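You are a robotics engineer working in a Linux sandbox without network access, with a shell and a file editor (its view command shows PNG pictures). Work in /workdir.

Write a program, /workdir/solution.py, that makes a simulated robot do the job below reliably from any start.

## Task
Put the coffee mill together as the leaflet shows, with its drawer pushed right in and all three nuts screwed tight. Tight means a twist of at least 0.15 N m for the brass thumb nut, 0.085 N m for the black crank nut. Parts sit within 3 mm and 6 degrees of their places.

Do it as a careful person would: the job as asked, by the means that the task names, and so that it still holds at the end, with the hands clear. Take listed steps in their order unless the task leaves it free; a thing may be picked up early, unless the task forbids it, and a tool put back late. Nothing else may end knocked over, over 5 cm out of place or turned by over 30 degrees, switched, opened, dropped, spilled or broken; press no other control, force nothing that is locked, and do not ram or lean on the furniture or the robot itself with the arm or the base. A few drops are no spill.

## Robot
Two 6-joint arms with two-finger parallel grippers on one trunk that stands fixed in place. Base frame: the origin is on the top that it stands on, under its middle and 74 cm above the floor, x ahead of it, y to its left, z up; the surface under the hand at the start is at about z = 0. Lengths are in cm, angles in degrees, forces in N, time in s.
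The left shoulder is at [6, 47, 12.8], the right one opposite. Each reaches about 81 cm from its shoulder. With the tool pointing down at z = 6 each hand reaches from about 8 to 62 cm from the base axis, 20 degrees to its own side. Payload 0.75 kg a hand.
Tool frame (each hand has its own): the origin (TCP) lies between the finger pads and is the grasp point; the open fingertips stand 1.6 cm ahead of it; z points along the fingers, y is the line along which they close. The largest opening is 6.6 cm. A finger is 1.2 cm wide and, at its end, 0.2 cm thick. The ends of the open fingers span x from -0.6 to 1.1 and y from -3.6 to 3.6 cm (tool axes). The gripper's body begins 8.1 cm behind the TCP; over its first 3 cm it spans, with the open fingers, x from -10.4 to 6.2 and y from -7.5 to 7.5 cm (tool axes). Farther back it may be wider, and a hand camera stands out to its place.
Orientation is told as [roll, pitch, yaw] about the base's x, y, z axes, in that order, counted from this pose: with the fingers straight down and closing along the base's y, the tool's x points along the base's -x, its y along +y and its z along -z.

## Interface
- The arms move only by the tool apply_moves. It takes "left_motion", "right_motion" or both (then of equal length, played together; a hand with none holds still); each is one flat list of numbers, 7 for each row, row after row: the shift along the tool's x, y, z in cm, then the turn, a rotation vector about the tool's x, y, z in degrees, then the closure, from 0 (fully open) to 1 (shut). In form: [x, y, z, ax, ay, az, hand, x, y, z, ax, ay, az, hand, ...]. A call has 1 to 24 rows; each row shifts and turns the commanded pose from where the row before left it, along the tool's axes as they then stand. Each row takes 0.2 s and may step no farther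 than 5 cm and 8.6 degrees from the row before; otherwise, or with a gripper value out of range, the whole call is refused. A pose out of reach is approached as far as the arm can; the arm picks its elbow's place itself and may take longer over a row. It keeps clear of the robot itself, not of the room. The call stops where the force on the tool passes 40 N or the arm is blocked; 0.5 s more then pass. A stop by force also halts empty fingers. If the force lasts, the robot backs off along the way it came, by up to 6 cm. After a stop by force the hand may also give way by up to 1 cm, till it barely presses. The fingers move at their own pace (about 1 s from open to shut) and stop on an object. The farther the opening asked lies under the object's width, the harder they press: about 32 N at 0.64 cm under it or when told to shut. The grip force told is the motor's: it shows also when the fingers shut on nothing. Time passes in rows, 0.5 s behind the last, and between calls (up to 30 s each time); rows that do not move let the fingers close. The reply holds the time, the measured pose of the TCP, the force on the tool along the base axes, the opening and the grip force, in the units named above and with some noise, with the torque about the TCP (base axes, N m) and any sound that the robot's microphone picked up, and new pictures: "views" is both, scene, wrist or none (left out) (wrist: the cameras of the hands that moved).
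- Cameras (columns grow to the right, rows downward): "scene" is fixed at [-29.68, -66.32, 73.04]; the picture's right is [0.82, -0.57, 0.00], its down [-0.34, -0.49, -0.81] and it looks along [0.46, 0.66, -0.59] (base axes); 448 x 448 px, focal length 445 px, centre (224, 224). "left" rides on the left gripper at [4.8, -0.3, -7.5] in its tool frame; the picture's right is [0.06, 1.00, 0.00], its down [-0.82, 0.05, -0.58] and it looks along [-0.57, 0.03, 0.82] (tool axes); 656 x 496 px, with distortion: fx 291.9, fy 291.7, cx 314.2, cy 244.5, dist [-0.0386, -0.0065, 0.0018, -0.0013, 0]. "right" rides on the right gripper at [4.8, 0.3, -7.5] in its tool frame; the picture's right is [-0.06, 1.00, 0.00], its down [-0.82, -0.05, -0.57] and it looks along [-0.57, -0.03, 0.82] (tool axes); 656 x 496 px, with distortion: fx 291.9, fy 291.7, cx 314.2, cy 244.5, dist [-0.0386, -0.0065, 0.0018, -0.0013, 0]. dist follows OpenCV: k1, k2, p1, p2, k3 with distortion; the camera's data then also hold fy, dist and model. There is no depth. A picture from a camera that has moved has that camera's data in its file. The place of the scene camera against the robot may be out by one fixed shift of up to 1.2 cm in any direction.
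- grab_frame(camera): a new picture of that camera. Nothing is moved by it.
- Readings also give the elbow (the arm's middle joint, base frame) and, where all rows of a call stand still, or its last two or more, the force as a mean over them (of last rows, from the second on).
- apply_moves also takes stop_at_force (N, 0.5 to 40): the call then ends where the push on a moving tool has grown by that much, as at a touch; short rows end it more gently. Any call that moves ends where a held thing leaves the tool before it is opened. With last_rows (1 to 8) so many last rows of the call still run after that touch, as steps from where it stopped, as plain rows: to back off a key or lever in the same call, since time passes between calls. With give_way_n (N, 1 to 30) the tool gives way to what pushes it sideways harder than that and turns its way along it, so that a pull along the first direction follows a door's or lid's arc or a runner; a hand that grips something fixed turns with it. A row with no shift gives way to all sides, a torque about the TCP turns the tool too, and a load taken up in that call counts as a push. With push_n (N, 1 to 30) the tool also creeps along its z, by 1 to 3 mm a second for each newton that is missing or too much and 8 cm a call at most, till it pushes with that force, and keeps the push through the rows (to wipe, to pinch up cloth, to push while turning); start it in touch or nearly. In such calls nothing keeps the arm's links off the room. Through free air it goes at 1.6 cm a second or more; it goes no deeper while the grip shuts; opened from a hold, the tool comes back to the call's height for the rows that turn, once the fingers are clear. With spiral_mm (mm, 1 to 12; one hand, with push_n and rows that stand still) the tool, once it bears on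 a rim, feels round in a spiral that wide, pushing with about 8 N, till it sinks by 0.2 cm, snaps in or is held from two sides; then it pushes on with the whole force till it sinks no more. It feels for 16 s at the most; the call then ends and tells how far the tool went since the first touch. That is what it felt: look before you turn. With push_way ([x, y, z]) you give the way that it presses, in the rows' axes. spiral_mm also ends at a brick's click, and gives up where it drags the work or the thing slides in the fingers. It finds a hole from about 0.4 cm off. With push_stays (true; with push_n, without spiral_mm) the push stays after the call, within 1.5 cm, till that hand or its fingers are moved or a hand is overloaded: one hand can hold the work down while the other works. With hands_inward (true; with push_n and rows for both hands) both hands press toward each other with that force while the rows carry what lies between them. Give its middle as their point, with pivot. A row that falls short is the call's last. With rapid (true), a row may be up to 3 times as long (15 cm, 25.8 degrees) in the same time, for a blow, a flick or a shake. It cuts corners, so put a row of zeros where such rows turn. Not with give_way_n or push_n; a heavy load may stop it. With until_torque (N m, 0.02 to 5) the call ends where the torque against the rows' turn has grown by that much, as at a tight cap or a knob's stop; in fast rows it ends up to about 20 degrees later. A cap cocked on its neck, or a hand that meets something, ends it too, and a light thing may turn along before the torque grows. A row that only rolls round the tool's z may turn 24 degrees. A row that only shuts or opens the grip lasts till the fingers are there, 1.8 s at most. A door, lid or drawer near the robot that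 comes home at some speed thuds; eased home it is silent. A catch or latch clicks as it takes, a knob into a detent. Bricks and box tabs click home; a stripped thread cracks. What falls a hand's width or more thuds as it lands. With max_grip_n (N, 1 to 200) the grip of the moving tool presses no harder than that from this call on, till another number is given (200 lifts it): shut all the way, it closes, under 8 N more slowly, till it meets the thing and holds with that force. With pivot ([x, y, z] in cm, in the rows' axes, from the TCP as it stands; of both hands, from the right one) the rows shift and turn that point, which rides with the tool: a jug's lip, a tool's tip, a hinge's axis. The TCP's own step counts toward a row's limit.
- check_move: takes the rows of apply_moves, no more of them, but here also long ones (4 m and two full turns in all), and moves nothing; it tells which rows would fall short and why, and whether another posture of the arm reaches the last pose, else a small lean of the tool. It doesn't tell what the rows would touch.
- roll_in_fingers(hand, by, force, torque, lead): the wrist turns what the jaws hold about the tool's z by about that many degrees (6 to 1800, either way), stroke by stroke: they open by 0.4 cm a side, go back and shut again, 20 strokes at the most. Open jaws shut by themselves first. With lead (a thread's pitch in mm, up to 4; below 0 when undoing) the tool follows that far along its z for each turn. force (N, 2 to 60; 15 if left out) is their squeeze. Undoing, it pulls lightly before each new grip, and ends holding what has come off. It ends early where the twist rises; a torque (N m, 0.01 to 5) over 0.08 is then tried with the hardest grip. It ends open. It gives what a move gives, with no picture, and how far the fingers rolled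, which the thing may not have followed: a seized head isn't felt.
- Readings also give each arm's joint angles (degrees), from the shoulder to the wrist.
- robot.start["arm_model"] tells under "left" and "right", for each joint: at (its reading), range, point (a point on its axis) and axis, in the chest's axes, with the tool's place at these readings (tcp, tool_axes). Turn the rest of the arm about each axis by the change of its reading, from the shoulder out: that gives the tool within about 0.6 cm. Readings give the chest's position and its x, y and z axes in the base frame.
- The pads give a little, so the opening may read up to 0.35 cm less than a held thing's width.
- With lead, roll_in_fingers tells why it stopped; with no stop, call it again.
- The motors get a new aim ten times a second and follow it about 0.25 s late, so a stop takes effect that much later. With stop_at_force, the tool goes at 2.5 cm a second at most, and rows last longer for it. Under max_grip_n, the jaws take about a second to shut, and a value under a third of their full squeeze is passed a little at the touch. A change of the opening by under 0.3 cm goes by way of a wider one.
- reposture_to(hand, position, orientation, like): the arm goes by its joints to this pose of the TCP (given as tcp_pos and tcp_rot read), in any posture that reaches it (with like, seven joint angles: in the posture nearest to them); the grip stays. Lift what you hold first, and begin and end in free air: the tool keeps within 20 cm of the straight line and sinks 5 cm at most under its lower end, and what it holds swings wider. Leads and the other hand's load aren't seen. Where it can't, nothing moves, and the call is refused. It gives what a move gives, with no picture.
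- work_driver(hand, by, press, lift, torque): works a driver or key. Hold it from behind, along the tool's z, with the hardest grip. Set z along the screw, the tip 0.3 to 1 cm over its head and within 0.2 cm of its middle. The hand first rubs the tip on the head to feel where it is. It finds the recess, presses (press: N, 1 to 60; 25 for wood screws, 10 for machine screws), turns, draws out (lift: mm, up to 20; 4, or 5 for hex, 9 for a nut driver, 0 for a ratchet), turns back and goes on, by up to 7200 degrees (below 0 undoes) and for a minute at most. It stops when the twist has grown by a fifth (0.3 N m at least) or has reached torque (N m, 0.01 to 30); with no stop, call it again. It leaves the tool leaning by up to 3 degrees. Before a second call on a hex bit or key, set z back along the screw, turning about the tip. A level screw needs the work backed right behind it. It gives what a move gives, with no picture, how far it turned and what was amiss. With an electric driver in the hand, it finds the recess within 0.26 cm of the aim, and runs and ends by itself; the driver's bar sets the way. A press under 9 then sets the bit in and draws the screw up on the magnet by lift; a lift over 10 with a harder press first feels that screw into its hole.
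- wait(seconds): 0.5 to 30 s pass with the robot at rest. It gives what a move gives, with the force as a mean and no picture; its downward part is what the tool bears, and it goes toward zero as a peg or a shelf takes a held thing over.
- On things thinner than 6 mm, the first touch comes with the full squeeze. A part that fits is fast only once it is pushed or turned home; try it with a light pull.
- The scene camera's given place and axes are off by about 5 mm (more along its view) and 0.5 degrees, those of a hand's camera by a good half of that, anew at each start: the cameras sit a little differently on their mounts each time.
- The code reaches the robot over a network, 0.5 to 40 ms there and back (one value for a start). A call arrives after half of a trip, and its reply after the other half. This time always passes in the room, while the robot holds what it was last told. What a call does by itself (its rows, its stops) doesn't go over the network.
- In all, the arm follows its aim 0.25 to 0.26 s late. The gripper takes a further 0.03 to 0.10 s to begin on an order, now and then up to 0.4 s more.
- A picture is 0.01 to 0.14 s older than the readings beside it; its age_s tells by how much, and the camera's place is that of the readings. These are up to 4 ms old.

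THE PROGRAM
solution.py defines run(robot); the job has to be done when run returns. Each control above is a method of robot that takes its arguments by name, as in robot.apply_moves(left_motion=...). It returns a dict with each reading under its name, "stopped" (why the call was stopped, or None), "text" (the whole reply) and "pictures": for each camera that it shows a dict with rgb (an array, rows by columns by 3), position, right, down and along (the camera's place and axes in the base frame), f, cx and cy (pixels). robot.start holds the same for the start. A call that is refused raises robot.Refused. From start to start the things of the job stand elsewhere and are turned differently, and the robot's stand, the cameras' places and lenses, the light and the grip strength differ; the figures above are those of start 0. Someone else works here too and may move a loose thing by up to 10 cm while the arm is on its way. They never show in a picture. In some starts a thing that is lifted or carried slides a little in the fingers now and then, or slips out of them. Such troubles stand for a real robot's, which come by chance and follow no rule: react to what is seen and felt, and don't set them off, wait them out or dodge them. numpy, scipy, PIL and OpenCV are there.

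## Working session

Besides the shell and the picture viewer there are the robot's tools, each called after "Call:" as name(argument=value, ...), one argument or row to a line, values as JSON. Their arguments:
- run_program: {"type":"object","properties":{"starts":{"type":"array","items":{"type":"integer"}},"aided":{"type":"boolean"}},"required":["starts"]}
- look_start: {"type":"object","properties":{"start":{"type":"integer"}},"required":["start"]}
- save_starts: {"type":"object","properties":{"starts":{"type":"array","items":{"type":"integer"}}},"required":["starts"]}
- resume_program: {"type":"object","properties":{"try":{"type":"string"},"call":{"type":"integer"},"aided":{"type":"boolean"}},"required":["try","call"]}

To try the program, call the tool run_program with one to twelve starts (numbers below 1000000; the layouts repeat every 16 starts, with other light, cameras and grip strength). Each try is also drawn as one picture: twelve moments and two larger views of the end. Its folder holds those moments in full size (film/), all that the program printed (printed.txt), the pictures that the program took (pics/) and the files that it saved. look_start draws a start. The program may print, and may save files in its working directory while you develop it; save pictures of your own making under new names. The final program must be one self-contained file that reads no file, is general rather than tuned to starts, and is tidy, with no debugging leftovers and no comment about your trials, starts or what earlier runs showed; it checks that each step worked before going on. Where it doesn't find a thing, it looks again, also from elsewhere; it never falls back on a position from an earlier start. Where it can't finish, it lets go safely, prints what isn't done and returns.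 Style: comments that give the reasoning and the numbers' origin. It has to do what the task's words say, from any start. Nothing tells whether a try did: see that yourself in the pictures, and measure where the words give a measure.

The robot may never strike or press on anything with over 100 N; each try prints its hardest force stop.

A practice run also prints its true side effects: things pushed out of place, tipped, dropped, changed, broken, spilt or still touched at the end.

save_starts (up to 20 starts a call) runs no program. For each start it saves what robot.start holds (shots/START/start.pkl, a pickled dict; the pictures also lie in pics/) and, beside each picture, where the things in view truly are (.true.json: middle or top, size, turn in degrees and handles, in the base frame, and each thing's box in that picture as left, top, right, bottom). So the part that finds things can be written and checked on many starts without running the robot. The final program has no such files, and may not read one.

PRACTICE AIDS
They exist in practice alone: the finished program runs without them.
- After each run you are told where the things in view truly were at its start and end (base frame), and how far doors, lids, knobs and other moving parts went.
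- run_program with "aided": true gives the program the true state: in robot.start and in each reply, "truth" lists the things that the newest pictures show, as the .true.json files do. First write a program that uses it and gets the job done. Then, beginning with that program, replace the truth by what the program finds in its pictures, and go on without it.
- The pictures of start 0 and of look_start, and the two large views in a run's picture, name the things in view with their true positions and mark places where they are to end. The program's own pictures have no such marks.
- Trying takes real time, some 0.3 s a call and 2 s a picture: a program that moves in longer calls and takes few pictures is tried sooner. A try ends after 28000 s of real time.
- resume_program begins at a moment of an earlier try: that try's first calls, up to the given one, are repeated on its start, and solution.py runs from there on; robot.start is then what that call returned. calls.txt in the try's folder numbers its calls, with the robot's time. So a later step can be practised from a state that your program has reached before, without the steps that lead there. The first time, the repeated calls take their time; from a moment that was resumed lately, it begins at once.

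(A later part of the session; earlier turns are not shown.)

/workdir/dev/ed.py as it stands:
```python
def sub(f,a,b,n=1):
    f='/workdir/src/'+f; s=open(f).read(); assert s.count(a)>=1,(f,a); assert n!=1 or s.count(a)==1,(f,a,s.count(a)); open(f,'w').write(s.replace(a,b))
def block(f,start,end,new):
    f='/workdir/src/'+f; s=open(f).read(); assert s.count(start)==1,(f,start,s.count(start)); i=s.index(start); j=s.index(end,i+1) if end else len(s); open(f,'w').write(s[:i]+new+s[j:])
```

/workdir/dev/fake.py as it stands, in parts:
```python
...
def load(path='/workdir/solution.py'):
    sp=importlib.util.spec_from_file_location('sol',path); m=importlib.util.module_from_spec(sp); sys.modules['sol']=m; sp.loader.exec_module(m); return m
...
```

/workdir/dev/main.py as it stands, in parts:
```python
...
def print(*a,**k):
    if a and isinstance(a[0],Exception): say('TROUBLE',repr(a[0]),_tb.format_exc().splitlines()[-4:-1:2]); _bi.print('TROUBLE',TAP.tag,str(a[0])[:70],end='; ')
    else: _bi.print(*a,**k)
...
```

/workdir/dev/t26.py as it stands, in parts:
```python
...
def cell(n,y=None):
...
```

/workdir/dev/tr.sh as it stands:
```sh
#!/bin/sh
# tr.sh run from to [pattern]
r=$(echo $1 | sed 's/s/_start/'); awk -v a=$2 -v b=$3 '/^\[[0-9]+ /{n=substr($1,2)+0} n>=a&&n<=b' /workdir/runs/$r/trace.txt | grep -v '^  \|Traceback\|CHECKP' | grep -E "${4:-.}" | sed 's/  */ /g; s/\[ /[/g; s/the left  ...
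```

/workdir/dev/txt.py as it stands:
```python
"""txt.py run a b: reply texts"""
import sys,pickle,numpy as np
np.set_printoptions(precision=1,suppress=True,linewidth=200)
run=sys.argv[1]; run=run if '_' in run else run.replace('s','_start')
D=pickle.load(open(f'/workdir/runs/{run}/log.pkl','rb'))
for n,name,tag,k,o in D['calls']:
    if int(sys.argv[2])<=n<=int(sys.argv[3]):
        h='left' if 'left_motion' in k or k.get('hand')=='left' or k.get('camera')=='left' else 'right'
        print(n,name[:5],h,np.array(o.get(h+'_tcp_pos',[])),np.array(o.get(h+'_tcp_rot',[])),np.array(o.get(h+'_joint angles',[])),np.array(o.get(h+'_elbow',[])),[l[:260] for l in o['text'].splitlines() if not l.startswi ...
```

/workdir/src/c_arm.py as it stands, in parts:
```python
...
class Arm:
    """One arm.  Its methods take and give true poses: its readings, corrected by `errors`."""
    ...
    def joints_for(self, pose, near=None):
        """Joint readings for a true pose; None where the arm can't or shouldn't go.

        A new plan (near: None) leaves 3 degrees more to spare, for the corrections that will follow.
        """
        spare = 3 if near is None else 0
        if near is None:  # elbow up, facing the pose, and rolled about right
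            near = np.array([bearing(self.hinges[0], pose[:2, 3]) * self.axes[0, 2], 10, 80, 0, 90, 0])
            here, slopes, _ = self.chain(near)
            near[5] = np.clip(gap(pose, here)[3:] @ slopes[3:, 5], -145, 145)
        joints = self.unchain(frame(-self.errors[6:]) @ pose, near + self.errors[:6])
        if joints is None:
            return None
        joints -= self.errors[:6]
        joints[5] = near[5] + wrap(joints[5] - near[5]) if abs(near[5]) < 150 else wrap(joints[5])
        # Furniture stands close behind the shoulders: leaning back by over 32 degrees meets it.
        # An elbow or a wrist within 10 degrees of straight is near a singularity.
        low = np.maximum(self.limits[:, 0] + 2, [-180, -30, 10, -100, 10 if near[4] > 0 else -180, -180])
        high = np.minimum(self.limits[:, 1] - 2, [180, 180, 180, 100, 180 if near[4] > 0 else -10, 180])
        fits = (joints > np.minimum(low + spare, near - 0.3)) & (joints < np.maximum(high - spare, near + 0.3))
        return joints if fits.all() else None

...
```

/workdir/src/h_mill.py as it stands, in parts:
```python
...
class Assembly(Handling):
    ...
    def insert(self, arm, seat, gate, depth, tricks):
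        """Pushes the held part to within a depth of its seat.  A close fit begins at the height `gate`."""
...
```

```bash
cd /workdir/dev; cat > t29.py <<'E'
from t26 import *
S.say=lambda *a:None; S._true=lambda n:(); S._txt=lambda r:''
f=Arm.follow
def follow(a,path,**k):
    print('follow',a.name,a.joints.round(1),'->',np.array(path).round(1)); r=f(a,path,**k); print('   at',a.joints.round(1),a.lead); return r
Arm.follow=follow
p=Arm.play
def play(a,rows,**k): print(np.array(rows).round(2)); return p(a,rows,**k)
Arm.play=play
c=cell(10,2)
E
python t29.py | head -30
```

```text
follow left [ 63.3  47.2  10.2   0.  124.   63. ] -> [[ 14.  -21.  114.8   0.   86.3  -0. ]]
[[-2.13  2.04 -1.36  0.62 -0.35  0.83]
 [-1.82  2.13 -0.72  0.08 -0.02  0.86]
 [-1.53  2.35 -0.59  0.08 -0.03  0.86]
 [-1.22  2.54 -0.45  0.07 -0.04  0.86]
 [-0.89  2.68 -0.3   0.07 -0.04  0.86]
 [-0.54  2.77 -0.15  0.06 -0.05  0.86]
 [-0.2   2.82  0.01  0.06 -0.06  0.86]
 [ 0.15  2.82  0.17  0.05 -0.06  0.86]
 [ 0.49  2.78  0.33  0.04 -0.07  0.86]
 [ 0.81  2.69  0.5   0.03 -0.07  0.86]
 [ 1.12  2.57  0.67  0.02 -0.08  0.86]
 [ 1.41  2.41  0.84  0.01 -0.08  0.86]
 [ 1.66  2.21  1.01  0.   -0.08  0.86]
 [ 1.89  1.99  1.17 -0.01 -0.08  0.86]
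 [ 2.07  1.74  1.34 -0.02 -0.08  0.86]
 [ 2.23  1.47  1.5  -0.03 -0.08  0.86]
 [-0.    0.    0.   -0.   -0.    0.  ]]
   at [ 13.9  80.7 -92.8   0.4 191.4   0.2] [-0.12 -0.49  0.45 -0.12 -0.27 -0.13]
follow right [ 49.2  -0.1  75.3   0.  105.5  49. ] -> [[ 14.1 -21.  114.8   0.   86.3   0. ]]
[[-1.11 -2.75  0.83 -0.38 -0.35 -1.73]
 [-0.79 -2.64  1.04 -0.06 -0.05 -1.73]
 [-0.41 -2.67  1.11 -0.05 -0.06 -1.73]
 [-0.03 -2.64  1.17 -0.03 -0.07 -1.73]
 [ 0.33 -2.56  1.24 -0.02 -0.08 -1.73]
 [ 0.68 -2.43  1.31 -0.01 -0.08 -1.73]
 [ 0.99 -2.25  1.37  0.01 -0.08 -1.73]
 [ 1.28 -2.03  1.43  0.02 -0.08 -1.73]
 [ 0.    0.   -0.    0.    0.    0.  ]]
   at [ 13.9 -21.6 115.2  -0.   86.   -0.1] [-0.12 -0.49  0.45 -0.   -0.27 -0.13]
```

```bash
cd /workdir; ls shots | sort -n | tr '\n' ' '; python - <<'E'
import pickle,numpy as np,glob
for n in sorted(int(p.split('/')[1]) for p in glob.glob('shots/*/start.pkl')):
    s=pickle.load(open(f'shots/{n}/start.pkl','rb')); print(n,np.round(s['left_joint angles']),np.round(s['left_tcp_pos']),np.round(s['right_joint angles']),np.round(s['right_tcp_pos']))
print(s['arm_model']['left']['range'])
E
python dev/txt.py 022s10 1 6
```

```text
0 1 2 3 4 5 6 7 8 9 10 11 12 13 14 15 0 [ 0. -4.  0. 90. -0. 94. -0.] [40. 47. 25.] [ 9.  0.  0. 84. -0. 96.  9.] [ 41. -41.  26.]
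1 [  0.  -2.   0.  79.  -0. 104.   0.] [40. 47. 30.] [ 27.  -7.   0.  83.  -0. 104.  27.] [ 34. -33.  30.]
2 [  0. -19.   0.  91.  -0. 109.  -0.] [30. 47. 32.] [ 36. -16.   0.  87.   0. 110.  36.] [ 27. -32.  33.]
3 [ -0. -19.   0.  92.   0. 108.  -0.] [30. 47. 32.] [ 36. -16.   0.  88.   0. 109.  36.] [ 27. -32.  33.]
4 [ -0. -19.   0.  91.   0. 109.  -0.] [30. 47. 32.] [ 35. -17.   0.  82.  -0. 116.  35.] [ 25. -33.  36.]
5 [  0. -19.   0.  91.  -0. 109.   0.] [30. 47. 33.] [  0. -19.   0.  92.  -0. 108.  -0.] [ 30. -47.  32.]
6 [ -0. -19.   0.  91.   0. 109.  -0.] [30. 47. 32.] [ 35. -17.   0.  85.   0. 114.  35.] [ 26. -33.  35.]
7 [  0. -20.   0.  94.  -0. 106.  -0.] [30. 47. 31.] [ 16. -25.   0.  97.  -0. 108.  16.] [ 26. -41.  32.]
8 [ 0. -4.  0. 90. -0. 95. -0.] [40. 47. 25.] [  4. -21.   0. 106.  -0.  96.   4.] [ 30. -45.  26.]
9 [ 0. -4.  0. 90. -0. 94.  0.] [40. 47. 25.] [ 14. -15.   0. 100.  -0.  95.  14.] [ 33. -40.  26.]
10 [ 63.  47.   0.  11.   0. 124.  63.] [29.  2. 25.] [ 49.  -0.   0.  75.   0. 106.  49.] [ 29. -21.  31.]
11 [  0.  -3.   0.  83.  -0. 101.   0.] [40. 47. 28.] [ 25.  -1.   0.  80.  -0. 102.  25.] [ 37. -33.  29.]
12 [  0.  -3.   0.  83.  -0. 101.  -0.] [40. 47. 28.] [  1.  -9.   0.  89.   0. 101.   0.] [ 36. -47.  29.]
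13 [ 62.  39.   0.  20.   0. 122.  62.] [29.  4. 28.] [ 36. -10.   0.  86.   0. 105.  36.] [ 30. -29.  31.]
14 [-0. -3.  0. 85.  0. 99. -0.] [40. 47. 27.] [  4. -10.   0.  91.  -0. 100.   4.] [ 36. -45.  28.]
15 [ -0.  -3.   0.  84.  -0. 100.  -0.] [40. 47. 28.] [  9. -24.   0. 103.   0. 101.   9.] [ 28. -43.  28.]
[[-175.0, 175.0], [-104.0, 70.0], [0.0, 0.0], [2.0, 178.0], [-175.0, 175.0], [-105.0, 126.0], [-175.0, 175.0]]
1 check right [] [] [] [] ['every row is in reach']
2 apply right [ 30.  -41.   20.9] [ 0.4 -0.1 14.1] [ 13.9 -21.1   0.  115.    0.4  86.   -0.3] [  0.7 -48.5  42.8] []
3 check left [] [] [] [] ['every row is in reach']
4 apply left [17.   3.9 23.1] [  0.2   0.  -70.1] [75.8 17.5  0.  65.9 -0.2 96.7  5.6] [ 9.6 33.  39.6] []
5 grab_ left [] [] [] [] ['taken']
6 check left [] [] [] [] ['every row is in reach']
```

```bash
cd /workdir; python - <<'E'
import sys; sys.path.insert(0,'/workdir/dev')
from ed import *
sub('c_arm.py','''        # An elbow or a wrist within 10 degrees of straight is near a singularity.
''','''        # An elbow (straight at 11 degrees) or a wrist within 10 degrees of straight is near a singularity.
''')
sub('c_arm.py','[-180, -30, 10, -100,','[-180, -30, 21, -100,')
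E
cd dev; python smoke.py 3; cd ..; dev/mk.sh '{"cap":2800}'
```

```text
drawer 60; drawer right in 19; case back in its place 17; spindle 67; ring burr 69; hopper 69; first thumb nut 272; second thumb nut 267; bush 41; cover 69; collar 49; crank 46; crank nut 314; hands clear 5; built
```

Call:
run_program(
  starts=[3,4,5,9,10,11,12,13,14,15],
  aided=true,
)

```text
start 3: the program ran to its end; ended at 1044 s after 811 calls; force stops 0; side effects: none; picture: runs/025_start3/film.png
truly, at the start (base frame, cm): small grounds drawer middle [2.5, 19.9, 2.4], turned -91.0 degrees; steel burr spindle middle [3.5, 32.4, 6.6], turned -118.0 degrees; grey ring burr middle [13.7, 27.5, 1.1], turned -81.0 degrees; green iron hopper middle [27.1, 21.5, 2.0], turned -69.0 degrees; white bearing bush middle [14.3, -26.9, 1.0], turned -66.0 degrees; brass hopper cover middle [20.3, -15.2, 0.6], turned -97.0 degrees; black notched collar middle [20.4, -27.1, 0.5], turned -70.0 degrees; balanced steel crank middle [8.2, -14.9, 1.6], turned -86.0 degrees; brass thumb nut middle [2.6, -8.8, 1.3], turned -94.0 degrees; brass thumb nut middle [0.3, -16.4, 1.3], turned -70.0 degrees; black crank nut middle [14.5, -31.7, 1.0], turned -100.0 degrees; leaflet middle [40.4, -25.0, 13.3], turned -87.0 degrees; beech spindle block middle [3.5, 32.4, 0.9], turned -118.0 degrees; cherry mill case middle [18.5, 2.0, 5.9], turned -90.0 degrees
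truly, at the end (base frame, cm): small grounds drawer middle [15.9, 0.4, 3.6], turned -91.0 degrees; green iron hopper middle [18.4, 0.2, 12.0], turned 134.0 degrees; brass hopper cover middle [18.4, 0.3, 14.6], turned -68.0 degrees; black notched collar middle [18.4, 0.3, 15.7], turned -88.0 degrees; balanced steel crank middle [18.4, -0.7, 17.6], turned -92.0 degrees; brass thumb nut middle [12.9, 6.0, 11.8], turned -84.0 degrees; brass thumb nut middle [23.8, -5.4, 11.8], turned -59.0 degrees; black crank nut middle [18.4, 0.3, 18.2], turned -88.0 degrees; leaflet middle [40.4, -25.0, 13.3], turned -87.0 degrees; beech spindle block middle [3.5, 32.6, 0.9], turned -118.0 degrees; cherry mill case middle [18.3, 0.3, 5.9], turned -91.0 degrees
The mill is put together.
t 1044

start 4: the program ran to its end; ended at 1112 s after 851 calls; force stops 0; side effects: none; picture: runs/025_start4/film.png
truly, at the start (base frame, cm): small grounds drawer middle [6.3, 16.7, 2.4], turned -83.0 degrees; steel burr spindle middle [4.7, 27.3, 6.6], turned -115.0 degrees; grey ring burr middle [14.2, 27.4, 1.1], turned -72.0 degrees; green iron hopper middle [32.3, 24.0, 2.0], turned -91.0 degrees; white bearing bush middle [11.7, -28.3, 1.0], turned -101.0 degrees; brass hopper cover middle [23.2, -17.0, 0.6], turned -92.0 degrees; black notched collar middle [20.3, -29.6, 0.5], turned -109.0 degrees; balanced steel crank middle [12.1, -15.1, 1.6], turned -123.0 degrees; brass thumb nut middle [7.3, -5.5, 1.3], turned -63.0 degrees; brass thumb nut middle [-1.1, -18.9, 1.3], turned -72.0 degrees; black crank nut middle [1.1, -25.0, 1.0], turned -54.0 degrees; leaflet middle [41.3, -30.7, 13.3], turned -91.0 degrees
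truly, at the end (base frame, cm): small grounds drawer middle [15.9, 0.1, 3.6], turned -91.0 degrees; green iron hopper middle [18.4, 0.0, 12.0], turned 134.0 degrees; brass hopper cover middle [18.4, 0.0, 14.6], turned -79.0 degrees; black notched collar middle [18.5, 0.0, 15.7], turned -103.0 degrees; balanced steel crank middle [18.6, -1.1, 17.7], turned -88.0 degrees; brass thumb nut middle [12.9, 5.7, 11.8], turned -10.0 degrees; brass thumb nut middle [23.8, -5.7, 11.8], turned -74.0 degrees; black crank nut middle [18.6, 0.0, 18.2], turned -22.0 degrees; leaflet middle [41.3, -30.7, 13.3], turned -91.0 degrees; beech spindle block middle [4.7, 27.4, 0.9], turned -115.0 degrees
TROUBLE crank nut the right arm can't go straight to [18.5  0.4 21.2]; The mill is put together.
t 1112

start 5: the program ran to its end; ended at 1099 s after 842 calls; force stops 1, the hardest at 45 N; side effects: none; picture: runs/025_start5/film.png
truly, at the start (base frame, cm): small grounds drawer middle [13.4, 17.6, 2.4], turned -92.0 degrees; steel burr spindle middle [6.0, 34.6, 6.6], turned -58.0 degrees; grey ring burr middle [20.0, 29.2, 1.1], turned -60.0 degrees; green iron hopper middle [37.1, 13.5, 2.0], turned -57.0 degrees; white bearing bush middle [5.2, -25.1, 1.0], turned -109.0 degrees; brass hopper cover middle [19.8, -15.0, 0.6], turned -101.0 degrees; black notched collar middle [21.4, -30.6, 0.5], turned -115.0 degrees; balanced steel crank middle [9.2, -15.8, 1.6], turned -111.0 degrees; brass thumb nut middle [1.1, -8.9, 1.3], turned -82.0 degrees; brass thumb nut middle [-3.6, -15.8, 1.3], turned -87.0 degrees; black crank nut middle [9.2, -31.5, 1.0], turned -80.0 degrees; leaflet middle [41.3, -21.9, 13.3], turned -87.0 degrees; beech spindle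 block middle [6.0, 34.6, 0.9], turned -58.0 degrees
truly, at the end (base frame, cm): small grounds drawer middle [16.2, -0.1, 3.6], turned -90.0 degrees; green iron hopper middle [18.7, -0.1, 12.0], turned -45.0 degrees; brass hopper cover middle [18.7, 0.0, 14.6], turned 27.0 degrees; black notched collar middle [18.8, 0.0, 15.7], turned -92.0 degrees; balanced steel crank middle [18.8, -1.1, 17.7], turned -87.0 degrees; brass thumb nut middle [13.1, 5.6, 11.8], turned -54.0 degrees; brass thumb nut middle [24.2, -5.7, 11.8], turned -147.0 degrees; black crank nut middle [18.7, 0.0, 18.2], turned -9.0 degrees; leaflet middle [41.3, -21.9, 13.3], turned -87.0 degrees; beech spindle block middle [6.0, 34.6, 0.9], turned -58.0 degrees
The mill is put together.
t 1099

start 9: the program ran to its end; ended at 1155 s after 885 calls; force stops 0; side effects: none; picture: runs/025_start9/film.png
truly, at the start (base frame, cm): small grounds drawer middle [3.2, 12.2, 2.4], turned -89.0 degrees; steel burr spindle middle [-0.6, 25.0, 6.6], turned -63.0 degrees; grey ring burr middle [9.8, 27.9, 1.1], turned -119.0 degrees; green iron hopper middle [28.3, 20.6, 2.0], turned -99.0 degrees; white bearing bush middle [13.4, -33.0, 1.0], turned -90.0 degrees; brass hopper cover middle [22.5, -22.4, 0.6], turned -104.0 degrees; black notched collar middle [20.8, -33.6, 0.5], turned -72.0 degrees; balanced steel crank middle [10.4, -23.1, 1.6], turned -115.0 degrees; brass thumb nut middle [4.5, -8.0, 1.3], turned -116.0 degrees; black crank nut middle [3.3, -33.7, 1.0], turned -98.0 degrees; leaflet middle [41.3, -34.8, 13.3], turned -93.0 degrees; cherry mill case middle [18.5, -3.0, 5.9], turned -90.0 degrees
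truly, at the end (base frame, cm): small grounds drawer middle [15.8, -1.0, 3.6], turned -90.0 degrees; green iron hopper middle [18.3, -1.1, 12.0], turned 134.0 degrees; brass hopper cover middle [18.3, -1.0, 14.6], turned -89.0 degrees; black notched collar middle [18.3, -1.0, 15.7], turned -38.0 degrees; balanced steel crank middle [18.4, -2.0, 17.7], turned -86.0 degrees; brass thumb nut middle [12.7, 4.6, 11.8], turned -109.0 degrees; brass thumb nut middle [23.8, -6.6, 11.8], turned -115.0 degrees; black crank nut middle [18.4, -0.9, 18.2], turned -80.0 degrees; leaflet middle [41.3, -34.8, 13.3], turned -93.0 degrees; beech spindle block middle [-0.5, 25.1, 0.9], turned -63.0 degrees; cherry mill case middle [18.2, -1.0, 5.9], turned -90.0 degrees
The mill is put together.
t 1155

start 10: the program ran to its end; ended at 956 s after 781 calls; force stops 0; side effects: none; picture: runs/025_start10/film.png
truly, at the start (base frame, cm): small grounds drawer middle [9.8, 18.4, 2.4], turned -101.0 degrees; steel burr spindle middle [0.0, 31.0, 6.6], turned -92.0 degrees; grey ring burr middle [8.6, 28.4, 1.1], turned -94.0 degrees; green iron hopper middle [24.8, 21.9, 2.0], turned -98.0 degrees; white bearing bush middle [25.3, -27.2, 1.0], turned -113.0 degrees; brass hopper cover middle [36.3, -2.5, 0.6], turned -111.0 degrees; black notched collar middle [25.1, -15.7, 0.5], turned -101.0 degrees; balanced steel crank middle [14.0, -18.2, 1.6], turned -95.0 degrees; brass thumb nut middle [1.9, -7.5, 1.3], turned -65.0 degrees; brass thumb nut middle [0.9, -16.3, 1.3], turned -61.0 degrees; black crank nut middle [9.8, -31.6, 1.0], turned -85.0 degrees; cherry mill case middle [18.5, 2.0, 5.9], turned -90.0 degrees; leaflet middle [40.8, -31.3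, 13.3], turned -93.0 degrees
truly, at the end (base frame, cm): small grounds drawer middle [15.8, 0.0, 3.6], turned -91.0 degrees; steel burr spindle middle [18.3, -0.1, 12.2], turned -150.0 degrees; grey ring burr middle [18.3, -0.1, 9.7], turned -112.0 degrees; green iron hopper middle [18.3, -0.2, 12.0], turned 134.0 degrees; brass hopper cover middle [18.3, -0.1, 14.6], turned -99.0 degrees; black notched collar middle [18.4, -0.2, 15.7], turned -96.0 degrees; balanced steel crank middle [18.4, -1.2, 17.7], turned -91.0 degrees; brass thumb nut middle [12.8, 5.6, 11.8], turned -174.0 degrees; brass thumb nut middle [23.8, -5.8, 11.8], turned -64.0 degrees; black crank nut middle [9.8, -31.6, 1.0], turned -85.0 degrees; leaflet middle [40.8, -31.3, 13.3], turned -93.0 degrees; beech spindle block middle [0.0, 31.1, 0.9], turned -92.0 degrees
TROUBLE crank nut stopped in row 19 (right hand): the arm was blocked (upper arm on some; TROUBLE crank nut stopped in row 12 (right hand): the arm was blocked (upper arm on some; TROUBLE crank nut stopped in row 12 (right hand): the arm was blocked (upper arm on some; TROUBLE crank nut stopped in row 12 (right hand): the arm was blocked (upper arm on some; TROUBLE crank nut stopped in row 11 (right hand): the arm was blocked (upper arm on some; TROUBLE crank nut stopped in row 12 (right hand): the arm was blocked (upper arm on some; Not done: crank nut, hands clear
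t 956

start 11: the program ran to its end; ended at 542 s after 534 calls; force stops 0; side effects: none; picture: runs/025_start11/film.png
truly, at the start (base frame, cm): small grounds drawer middle [13.0, 17.1, 2.4], turned -65.0 degrees; steel burr spindle middle [5.0, 30.6, 6.6], turned -95.0 degrees; grey ring burr middle [24.6, 31.8, 1.1], turned -61.0 degrees; green iron hopper middle [34.5, 16.1, 2.0], turned -87.0 degrees; white bearing bush middle [3.1, -26.4, 1.0], turned -53.0 degrees; brass hopper cover middle [21.6, -16.6, 0.6], turned -114.0 degrees; black notched collar middle [23.3, -28.1, 0.5], turned -75.0 degrees; balanced steel crank middle [10.0, -15.1, 1.6], turned -100.0 degrees; brass thumb nut middle [7.9, -5.3, 1.3], turned -96.0 degrees; brass thumb nut middle [-2.9, -17.2, 1.3], turned -65.0 degrees; black crank nut middle [7.8, -29.9, 1.0], turned -64.0 degrees; leaflet middle [40.0, -24.1, 13.3], turned -89.0 degrees
truly, at the end (base frame, cm): small grounds drawer middle [16.1, 0.1, 3.6], turned -90.0 degrees; steel burr spindle middle [18.6, 0.0, 12.2], turned 149.0 degrees; grey ring burr middle [18.5, 0.0, 9.7], turned -105.0 degrees; green iron hopper middle [18.5, 0.0, 12.0], turned 134.0 degrees; white bearing bush middle [3.1, -26.4, 1.0], turned -53.0 degrees; brass hopper cover middle [21.6, -16.6, 0.6], turned -114.0 degrees; black notched collar middle [23.3, -28.1, 0.5], turned -75.0 degrees; balanced steel crank middle [10.0, -15.1, 1.6], turned -100.0 degrees; brass thumb nut middle [7.9, -5.3, 1.3], turned -96.0 degrees; brass thumb nut middle [-2.9, -17.2, 1.3], turned -65.0 degrees; black crank nut middle [7.8, -29.9, 1.0], turned -64.0 degrees; leaflet middle [40.0, -24.1, 13.3], turned -89.0 degrees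; beech spindle block middle [5.0, 30.8, 0.9], turned -95.0 degrees
TROUBLE first thumb nut the thumb nut could not be picked up; TROUBLE first thumb nut the thumb nut could not be picked up; TROUBLE first thumb nut the thumb nut could not be picked up; TROUBLE first thumb nut the thumb nut could not be picked up; TROUBLE first thumb nut the thumb nut could not be picked up; TROUBLE first thumb nut the thumb nut could not be picked up; Not done: first thumb nut, second thumb nut, bush, cover, collar, crank, crank nut, hands clear
t 542

start 12: the program ran to its end; ended at 1112 s after 861 calls; force stops 0; side effects: none; picture: runs/025_start12/film.png
truly, at the start (base frame, cm): small grounds drawer middle [13.7, 16.7, 2.4], turned -86.0 degrees; steel burr spindle middle [6.5, 32.0, 6.6], turned -81.0 degrees; grey ring burr middle [20.5, 26.5, 1.1], turned -53.0 degrees; green iron hopper middle [35.7, 16.5, 2.0], turned -119.0 degrees; white bearing bush middle [20.0, -29.7, 1.0], turned -115.0 degrees; brass hopper cover middle [22.7, -14.3, 0.6], turned -88.0 degrees; black notched collar middle [25.3, -26.7, 0.5], turned -74.0 degrees; balanced steel crank middle [11.9, -16.2, 1.6], turned -104.0 degrees; brass thumb nut middle [5.9, -13.7, 1.3], turned -79.0 degrees; brass thumb nut middle [1.0, -17.9, 1.3], turned -84.0 degrees; black crank nut middle [5.9, -24.7, 1.0], turned -84.0 degrees; leaflet middle [40.0, -16.2, 13.3], turned -92.0 degrees
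truly, at the end (base frame, cm): small grounds drawer middle [16.0, 0.4, 3.6], turned -91.0 degrees; green iron hopper middle [18.4, 0.3, 12.0], turned 133.0 degrees; brass hopper cover middle [18.4, 0.4, 14.6], turned 31.0 degrees; black notched collar middle [18.4, 0.3, 15.7], turned -153.0 degrees; balanced steel crank middle [18.3, -0.7, 17.7], turned -92.0 degrees; brass thumb nut middle [13.0, 6.1, 11.8], turned -72.0 degrees; brass thumb nut middle [23.9, -5.4, 11.8], turned 23.0 degrees; black crank nut middle [18.4, 0.3, 18.2], turned -96.0 degrees; leaflet middle [40.0, -16.2, 13.3], turned -92.0 degrees; beech spindle block middle [6.5, 32.0, 0.9], turned -81.0 degrees; cherry mill case middle [18.4, 0.3, 5.9], turned -91.0 degrees
TROUBLE crank nut the crank nut is not down on its seat; TROUBLE crank nut the right arm falls short of its way; The mill is put together.
t 1112

start 13: the program ran to its end; ended at 638 s after 473 calls; force stops 0; side effects: none; picture: runs/025_start13/film.png
truly, at the start (base frame, cm): small grounds drawer middle [10.3, 17.7, 2.4], turned -86.0 degrees; steel burr spindle middle [5.6, 29.0, 6.6], turned -73.0 degrees; grey ring burr middle [16.4, 30.1, 1.1], turned -88.0 degrees; green iron hopper middle [25.7, 21.5, 2.0], turned -90.0 degrees; white bearing bush middle [13.1, -29.0, 1.0], turned -63.0 degrees; brass hopper cover middle [20.6, -12.6, 0.6], turned -78.0 degrees; black notched collar middle [20.5, -24.7, 0.5], turned -89.0 degrees; balanced steel crank middle [10.5, -14.3, 1.6], turned -83.0 degrees; brass thumb nut middle [8.1, 2.5, 1.3], turned -94.0 degrees; brass thumb nut middle [-0.4, -10.0, 1.3], turned -121.0 degrees; cherry mill case middle [18.5, 2.0, 5.9], turned -90.0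 degrees; leaflet middle [40.6, -24.2, 13.3], turned -94.0 degrees; beech spindle block middle [5.6, 29.0, 0.9], turned -73.0 degrees
truly, at the end (base frame, cm): small grounds drawer middle [15.7, -0.1, 3.6], turned -90.0 degrees; steel burr spindle middle [18.1, -0.1, 12.2], turned 91.0 degrees; grey ring burr middle [18.2, -0.2, 9.7], turned -98.0 degrees; green iron hopper middle [18.2, -0.2, 12.0], turned 135.0 degrees; white bearing bush middle [13.1, -29.0, 1.0], turned -63.0 degrees; brass hopper cover middle [20.6, -12.6, 0.6], turned -78.0 degrees; black notched collar middle [20.5, -24.7, 0.5], turned -89.0 degrees; balanced steel crank middle [10.5, -14.3, 1.6], turned -83.0 degrees; brass thumb nut middle [8.1, 2.5, 1.3], turned -94.0 degrees; brass thumb nut middle [12.5, 5.5, 11.8], turned -79.0 degrees; leaflet middle [40.6, -24.2, 13.3], turned -94.0 degrees; beech spindle block middle [5.6, 29.1, 0.9], turned -73.0 degrees
TROUBLE second thumb nut the thumb nut could not be picked up; TROUBLE second thumb nut the thumb nut could not be picked up; TROUBLE second thumb nut the thumb nut could not be picked up; TROUBLE second thumb nut the thumb nut could not be picked up; TROUBLE second thumb nut the thumb nut could not be picked up; TROUBLE second thumb nut the thumb nut could not be picked up; Not done: second thumb nut, bush, cover, collar, crank, crank nut, hands clear
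t 638

start 14: the program ran to its end; ended at 1072 s after 800 calls; force stops 0; side effects: none; picture: runs/025_start14/film.png
truly, at the start (base frame, cm): small grounds drawer middle [8.2, 15.6, 2.4], turned -85.0 degrees; steel burr spindle middle [2.7, 26.0, 6.6], turned -84.0 degrees; grey ring burr middle [14.6, 33.4, 1.1], turned -89.0 degrees; green iron hopper middle [33.3, 14.3, 2.0], turned -98.0 degrees; white bearing bush middle [-0.3, -23.2, 1.0], turned -101.0 degrees; brass hopper cover middle [21.2, -15.9, 0.6], turned -82.0 degrees; black notched collar middle [16.7, -28.3, 0.5], turned -94.0 degrees; balanced steel crank middle [11.5, -15.9, 1.6], turned -96.0 degrees; brass thumb nut middle [-2.4, -16.9, 1.3], turned -125.0 degrees; leaflet middle [39.4, -29.2, 13.3], turned -91.0 degrees
truly, at the end (base frame, cm): small grounds drawer middle [16.2, 0.0, 3.6], turned -91.0 degrees; green iron hopper middle [18.7, -0.2, 12.0], turned 134.0 degrees; brass hopper cover middle [18.7, -0.1, 14.6], turned -53.0 degrees; black notched collar middle [18.7, -0.1, 15.7], turned -38.0 degrees; balanced steel crank middle [18.8, -1.1, 17.7], turned -84.0 degrees; brass thumb nut middle [13.2, 5.6, 11.8], turned -133.0 degrees; brass thumb nut middle [24.1, -5.9, 11.8], turned -130.0 degrees; black crank nut middle [18.7, -0.1, 18.2], turned -176.0 degrees; leaflet middle [39.4, -29.2, 13.3], turned -91.0 degrees; beech spindle block middle [2.8, 26.1, 0.9], turned -84.0 degrees
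The mill is put together.
t 1072

start 15: the program ran to its end; ended at 137 s after 120 calls; force stops 0; side effects: none; picture: runs/025_start15/film.png
truly, at the start (base frame, cm): small grounds drawer middle [2.0, 9.9, 2.4], turned -91.0 degrees; steel burr spindle middle [5.7, 30.8, 6.6], turned -106.0 degrees; grey ring burr middle [16.1, 29.6, 1.1], turned -89.0 degrees; green iron hopper middle [25.9, 22.2, 2.0], turned -88.0 degrees; white bearing bush middle [15.5, -32.7, 1.0], turned -91.0 degrees; brass hopper cover middle [22.0, -16.7, 0.6], turned -73.0 degrees; black notched collar middle [21.1, -29.0, 0.5], turned -75.0 degrees; balanced steel crank middle [11.6, -15.4, 1.6], turned -81.0 degrees; brass thumb nut middle [3.1, -12.6, 1.3], turned -124.0 degrees; brass thumb nut middle [5.1, -20.4, 1.3], turned -96.0 degrees; black crank nut middle [6.9, -27.6, 1.0], turned -75.0 degrees; leaflet middle [39.7, -23.1, 13.3], turned -92.0 degrees
truly, at the end (base frame, cm): small grounds drawer middle [2.0, 9.9, 2.4], turned -91.0 degrees; steel burr spindle middle [5.7, 30.8, 6.6], turned -106.0 degrees; grey ring burr middle [16.1, 29.6, 1.1], turned -89.0 degrees; green iron hopper middle [25.9, 22.2, 2.0], turned -88.0 degrees; white bearing bush middle [15.5, -32.7, 1.0], turned -91.0 degrees; brass hopper cover middle [22.0, -16.7, 0.6], turned -73.0 degrees; black notched collar middle [21.1, -29.0, 0.5], turned -75.0 degrees; balanced steel crank middle [11.6, -15.4, 1.6], turned -81.0 degrees; brass thumb nut middle [3.1, -12.6, 1.3], turned -124.0 degrees; brass thumb nut middle [5.1, -20.4, 1.3], turned -96.0 degrees; black crank nut middle [6.9, -27.6, 1.0], turned -75.0 degrees; leaflet middle [39.7, -23.1, 13.3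], turned -92.0 degrees; beech spindle block middle [5.7, 30.8, 0.9], turned -106.0 degrees; cherry mill case middle [19.9, 3.3, 5.9], turned -114.0 degrees
TROUBLE drawer the drawer could not be picked up; TROUBLE drawer the drawer could not be picked up; TROUBLE drawer the drawer could not be picked up; TROUBLE drawer the drawer could not be picked up; TROUBLE drawer the drawer could not be picked up; TROUBLE drawer the drawer could not be picked up; Not done: drawer, drawer right in, case back in its place, spindle, ring burr, hopper, first thumb nut, second thumb nut, bush, cover, collar, crank, crank nut, hands clear
t 137
```

```bash
cd /workdir; W=200 dev/tr.sh 025s10 700 730 | head -20; python dev/txt.py 025s10 722 731 | cut -c1-420; echo; grep -n "DONE hopper" runs/025_start11/trace.txt;  W=200 dev/tr.sh 025s11 330 420 | tail -12;  W=200 dev/tr.sh 025s13 455 480 | head; W=200 dev/tr.sh 025s15 55 125 | head -20
```

```text
[701 869] reach_for -> right (-0.14 0.04 1.83 y165.0 t0.0)
[702 869] spot right crank -> 0.12 (13.76 -17.05 0.00 y-94.8 t0.0) 0.85 TRUE [14.0, -18.2] y-95 t0 z0.0
[706 873] glide -> True (1.1, 1.5) [0.02 -0. 1.08 0.33 -0.14 -0.12] F [1. 1. 5.]
[707 873] spot right crank -> 0.08 (13.68 -17.05 0.05 y-94.8 t0.0) 0.81 TRUE [14.0, -18.2] y-95 t0 z0.0
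[711 877] glide -> True (0,) [-0.02 0.04 0.05 -0.12 0.07 -0.1 ] F [0. 2. 4.]
[714 879] check_load -> fit 0.80/400 [0.02 -0. 0. 0.07 -0.08 0.31] w2.19 grasp [0.21 -0. 1.86] TRUE [14.0, -18.2] y-95 t0 z2.5
[718 885] check_load -> fit 0.80/397 [0. 0. 0.05 0.55 -0.8 -0.18] w2.19 grasp [0.2 -0.01 1.91] TRUE [18.5, -1.2] y-91 t1 z18.9
[718 885] sight -> (18.16 -0.02 0.07 y-0.4 t0.8) 0.84 TRUE [18.3, -0.1] y-91 t0 z0.0
[725 892] glide -> True (1.35,) [-0.03 -0.06 1.19 -0.4 0.05 -0.16] F [5. 21. 4.] TRUE [18.5, -1.2] y-91 t2 z17.3
[725 892] line_up -> (18.46 0.09 18.12 y74.9 t1.5)
[727 895] press -> None {} (18.34 0.14 18.04 y75.0 t1.6) F [3. 15. 7.] TRUE [18.4, -1.1] y-90 t2 z16.0 []
[728 895] check_load -> fit 0.73/352 [-0.01 -0. 0.02 0.48 -0.26 -0.01] w2.19 grasp [0.19 -0.02 1.93] TRUE [18.4, -1.1] y-90 t2 z16.0
[728 895] sight -> (18.15 0.00 0.08 y-0.4 t0.7) 0.88 TRUE [18.3, -0.1] y-91 t0 z0.0
[728 895] SUNK -0.078 [-0.07 0.06 -0.11 0.74 -0.27 0.19] TRUE [18.4, -1.1] y-90 t2 z16.0
722 apply right [18.4  1.1 20.6] [-2.5 -1.8 72.2] [76.7 28.2  0.  54.  -2.7 96.3  4.1] [ 10.6 -28.3  36.5] []
723 apply right [18.4  1.1 20.6] [-2.7 -1.8 72.2] [76.7 28.2  0.  54.  -2.9 96.3  4.1] [ 10.6 -28.3  36.5] []
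724 apply right [18.4  1.1 20.1] [-2.7 -1.6 72.6] [76.7 28.1  0.  54.9 -2.8 95.6  3.8] [ 10.6 -28.3  36.5] []
725 apply right [18.4  1.1 19.4] [-2.8 -1.4 72.2] [76.7 28.1  0.  56.5 -2.9 94.3  4.3] [ 10.5 -28.   36.4] []
726 apply right [18.4  1.2 19.2] [-2.6 -1.6 72.7] [76.7 28.   0.  56.8 -2.7 93.7  3.8] [ 10.5 -28.1  36.5] []
727 apply right [18.3  1.2 18.1] [-2.4 -2.3 72.8] [76.7 27.2  0.  60.4 -2.5 90.3  3.8] [ 10.5 -28.4  36.8] []
728 grab_ right [] [] [] [] ['taken']
729 apply right [18.2  1.2 18.1] [-3.6  0.2 98.2] [ 77.1  28.1   0.   58.8  -3.5  92.  -21.2] [ 10.3 -28.   36.4] []
730 apply right [18.3  1.1 18.1] [-1.9 -2.9 60.3] [76.7 27.   0.  60.7 -2.6 90.1 16.3] [ 10.5 -28.8  36.8] []
731 apply right [18.4  1.2 18.1] [-2.7 -1.6 72.1] [76.7 27.8  0.  59.3 -2.8 91.5  4.5] [ 10.6 -28.   36.4] []

135:[351 380] DONE hopper cpu 59
[362 397] glide -> True (1.1, 1.5) [0.06 0.1 1.15 0.17 -0.01 -0.11] F [-0. 2. 4.]
[363 397] spot right thumb nut -> inf None 0.00 TRUE [7.9, -5.3] y-96 t0 z0.0
[378 410] seek thumb nut -> None (8.02 -5.32 -0.02 y0.6 t0.0) TRUE [7.9, -5.3] y-96 t0 z0.0
[383 415] reach_for -> right (0.00 0.00 2.68 y-180.0 t0.0)
[384 415] spot right thumb nut -> 0.10 (8.07 -5.23 0.03 y0.2 t0.0) 0.75 TRUE [7.9, -5.3] y-96 t0 z0.0
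[387 418] glide -> True (1.1, 1.5) [-0.05 -0.04 1.16 -0.03 0.03 0.07] F [-0. 2. 4.]
[388 418] spot right thumb nut -> inf None 0.42 TRUE [7.9, -5.3] y-96 t0 z0.0
[403 432] seek thumb nut -> None (8.02 -5.33 -0.02 y0.7 t0.0) TRUE [7.9, -5.3] y-96 t0 z0.0
[408 437] reach_for -> right (0.00 0.00 2.68 y-180.0 t0.0)
[409 437] spot right thumb nut -> 0.14 (8.09 -5.21 0.04 y1.3 t0.0) 0.76 TRUE [7.9, -5.3] y-96 t0 z0.0
[412 440] glide -> True (1.1, 1.5) [-0.04 0.06 1.04 -0.03 0.01 -0.02] F [0. 1. 4.]
[413 440] spot right thumb nut -> inf None 0.23 TRUE [7.9, -5.3] y-96 t0 z0.0
[458 573] sight -> (18.88 0.11 0.12 y1.4 t0.6) 0.68 TRUE [18.1, -0.1] y-90 t0 z0.0
[458 573] inspect -> fit 0.61/141 [0.01 0. 0.18 0.05 -0.58 -0.02] thumb nut (-5.60 5.61 10.60 y60.0 t0.6) TRUE [12.5, 5.5] y-79 t0 z10.5
[458 573] inspect -> fit 0.76/102 [-0.03 -0.03 0.01 -1.17 -0.14 0.4 ] spindle (-0.01 0.06 6.41 y-150.2 t0.9) TRUE [18.1, -0.1] y91 t0 z6.3
[458 573] check_seat left thumb nut 0.60 -> True (13.05 5.64 10.64 y61.3 t0.8)
[458 573] DONE first thumb nut cpu 81
[458 573] reach_for -> None
[458 573] reach_for -> None
[458 573] TROUBLE Trouble('the thumb nut could not be picked up') [' ~~~~~~~~~^^^^^^^', ' raise Trouble(f"the {thing.name} could not be picked up")']
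[463 592] reach_for -> None
[463 592] reach_for -> None
[61 67] DONE survey cpu 32
[68 67] room_for_drawer left -> (19.68 2.84 0.00 y-24.3 t0.0) (18.68 1.84 0.00 y-0.3 t0.0)
[73 99] sight -> (18.79 1.87 0.03 y0.1 t0.2) 0.84 TRUE [18.5, 2.0] y-90 t0 z0.0
[79 105] glide -> True (0, 0.6) [-0.01 0.08 -0.1 0.1 0.04 0.23] F [-1. 6. 0.]
[82 111] sight -> (19.57 3.02 0.04 y-16.3 t0.2) 0.73 TRUE [19.3, 3.2] y-106 t0 z0.0
[84 114] sight -> (20.07 3.16 0.06 y-22.0 t0.3) 0.76 TRUE [19.8, 3.3] y-112 t0 z0.0
[86 115] sight -> (20.22 3.17 0.03 y-23.8 t0.3) 0.77 TRUE [19.9, 3.3] y-114 t0 z0.0
[88 116] sight -> (20.22 3.16 0.06 y-24.1 t0.3) 0.77 TRUE [19.9, 3.3] y-114 t0 z0.0
[91 119] sight -> (20.22 3.14 0.04 y-24.2 t0.4) 0.90 TRUE [19.9, 3.3] y-114 t0 z0.0
[91 119] move_case (19.68 2.84 0.00 y-24.3 t0.0) -> None (20.15 3.14 0.00 y-24.2 t0.0) TRUE [19.9, 3.3] y-114 t0 z0.0
[91 119] reach_for -> None
[91 119] reach_for -> None
[91 119] TROUBLE Trouble('the drawer could not be picked up') [' ~~~~~~~~~^^^^^^^', ' raise Trouble(f"the {thing.name} could not be picked up")']
[98 126] reach_for -> None
[98 126] reach_for -> None
[98 126] TROUBLE Trouble('the drawer could not be picked up') [' ~~~~~~~~~^^^^^^^', ' raise Trouble(f"the {thing.name} could not be picked up")']
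[103 128] reach_for -> None
[103 128] reach_for -> None
[103 128] TROUBLE Trouble('the drawer could not be picked up') [' ~~~~~~~~~^^^^^^^', ' raise Trouble(f"the {thing.name} could not be picked up")']
[108 130] reach_for -> None
```

```bash
cd /workdir; python dev/txt.py 025s10 738 746 | cut -c1-420; python dev/show.py -n 025s11:384,388 -c2; cp tmp/m.png tmp/m1.png; python dev/txt.py 025s15 91 99 | cut -c1-300;python - <<'E'
import pickle
D=pickle.load(open('/workdir/runs/025_start15/log.pkl','rb'))
for n,name,tag,k,o in D['calls']:
    if 91<n<99: print(n,o['text'][:250] if name=='check_move' else name)
E
```

```text
738 apply right [ 10.5 -28.5  12.7] [  4.4 -13.1 -42.4] [ 89.7 -25.9   0.  136.  -13.   75.7 135.4] [  6.2 -54.9  42.8] ['the right upper arm leant on something, up to 43 N', 'hardest press of base, trunk or arm so far: 42 N', 'stops so far: 1']
739 apply left [30.  41.1 20.8] [ -0.3  -1.  -14.6] [ 13.6 -21.7   0.  115.7   0.3  85.   -1. ] [ 0.4 48.3 42.8] ['the right upper arm leant on something, up to 6 N', 'hardest press of base, trunk or arm so far: 42 N', 'stops so far: 1']
740 apply right [ 10.4 -28.4  12.8] [  4.2 -12.8 -42. ] [ 89.7 -25.9   0.  135.8 -12.7  75.9 135. ] [  6.2 -54.9  42.8] ['hardest press of base, trunk or arm so far: 42 N', 'stops so far: 1']
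741 check right [] [] [] [] ['every row is in reach']
742 apply right [ 31.1 -40.8  20.9] [-3.2 -1.7 12.7] [ 16.4 -19.9   0.  114.1  -3.3  84.3   4. ] [  1.6 -48.5  43. ] ['hardest press of base, trunk or arm so far: 42 N', 'stops so far: 1']
743 check right [] [] [] [] ['every row is in reach']
744 check right [] [] [] [] ['every row is in reach']
745 apply right [ 13.9 -30.5  12.7] [  0.9 -13.2 -42.3] [ 77.4 -27.1   0.  136.7 -12.2  76.6 123. ] [  4.3 -55.1  42.2] ['the right upper arm leant on something, up to 55 N', 'hardest press of base, trunk or arm so far: 53 N', 'stops so far: 2']
746 apply left [30.  41.1 20.8] [ -0.3  -1.  -14.6] [ 13.6 -21.7   0.  115.7   0.3  85.   -1. ] [ 0.4 48.3 42.8] ['hardest press of base, trunk or arm so far: 53 N', 'stops so far: 2']
91 grab_ left [] [] [] [] ['taken']
92 apply left [15.3  5.3 14.3] [  -0.2    2.3 -127.1] [ 78.2  15.8   0.   85.4  -1.7  80.5 -48.6] [ 8.8 33.4 40.1] []
93 check left [] [] [] [] ['every row is in reach']
94 apply left [29.6 41.3 20.7] [ -1.    1.3 -16.6] [ 12.8 -21.    0.  115.4   1.   86.9  -3.9] [ 0.9 48.3 42.9] []
95 apply right [ 29.6 -40.7  21.1] [ 2.7 -0.9 15.9] [ 12.8 -22.    0.  115.4   2.7  86.   -3.4] [  0.6 -48.2  43. ] []
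96 check left [] [] [] [] ['every row is in reach']
97 check left [] [] [] [] ['every row is in reach']
98 check left [] [] [] [] ['every row is in reach']
99 apply left [29.5 41.4 20.6] [ -1.    1.3 -16.5] [ 12.8 -21.1   0.  115.5   0.9  87.   -3.9] [ 1.1 48.1 43. ] []
92 apply_moves
93 every row is in reach
94 apply_moves
95 apply_moves
96 every row is in reach
97 every row is in reach
98 every row is in reach
```

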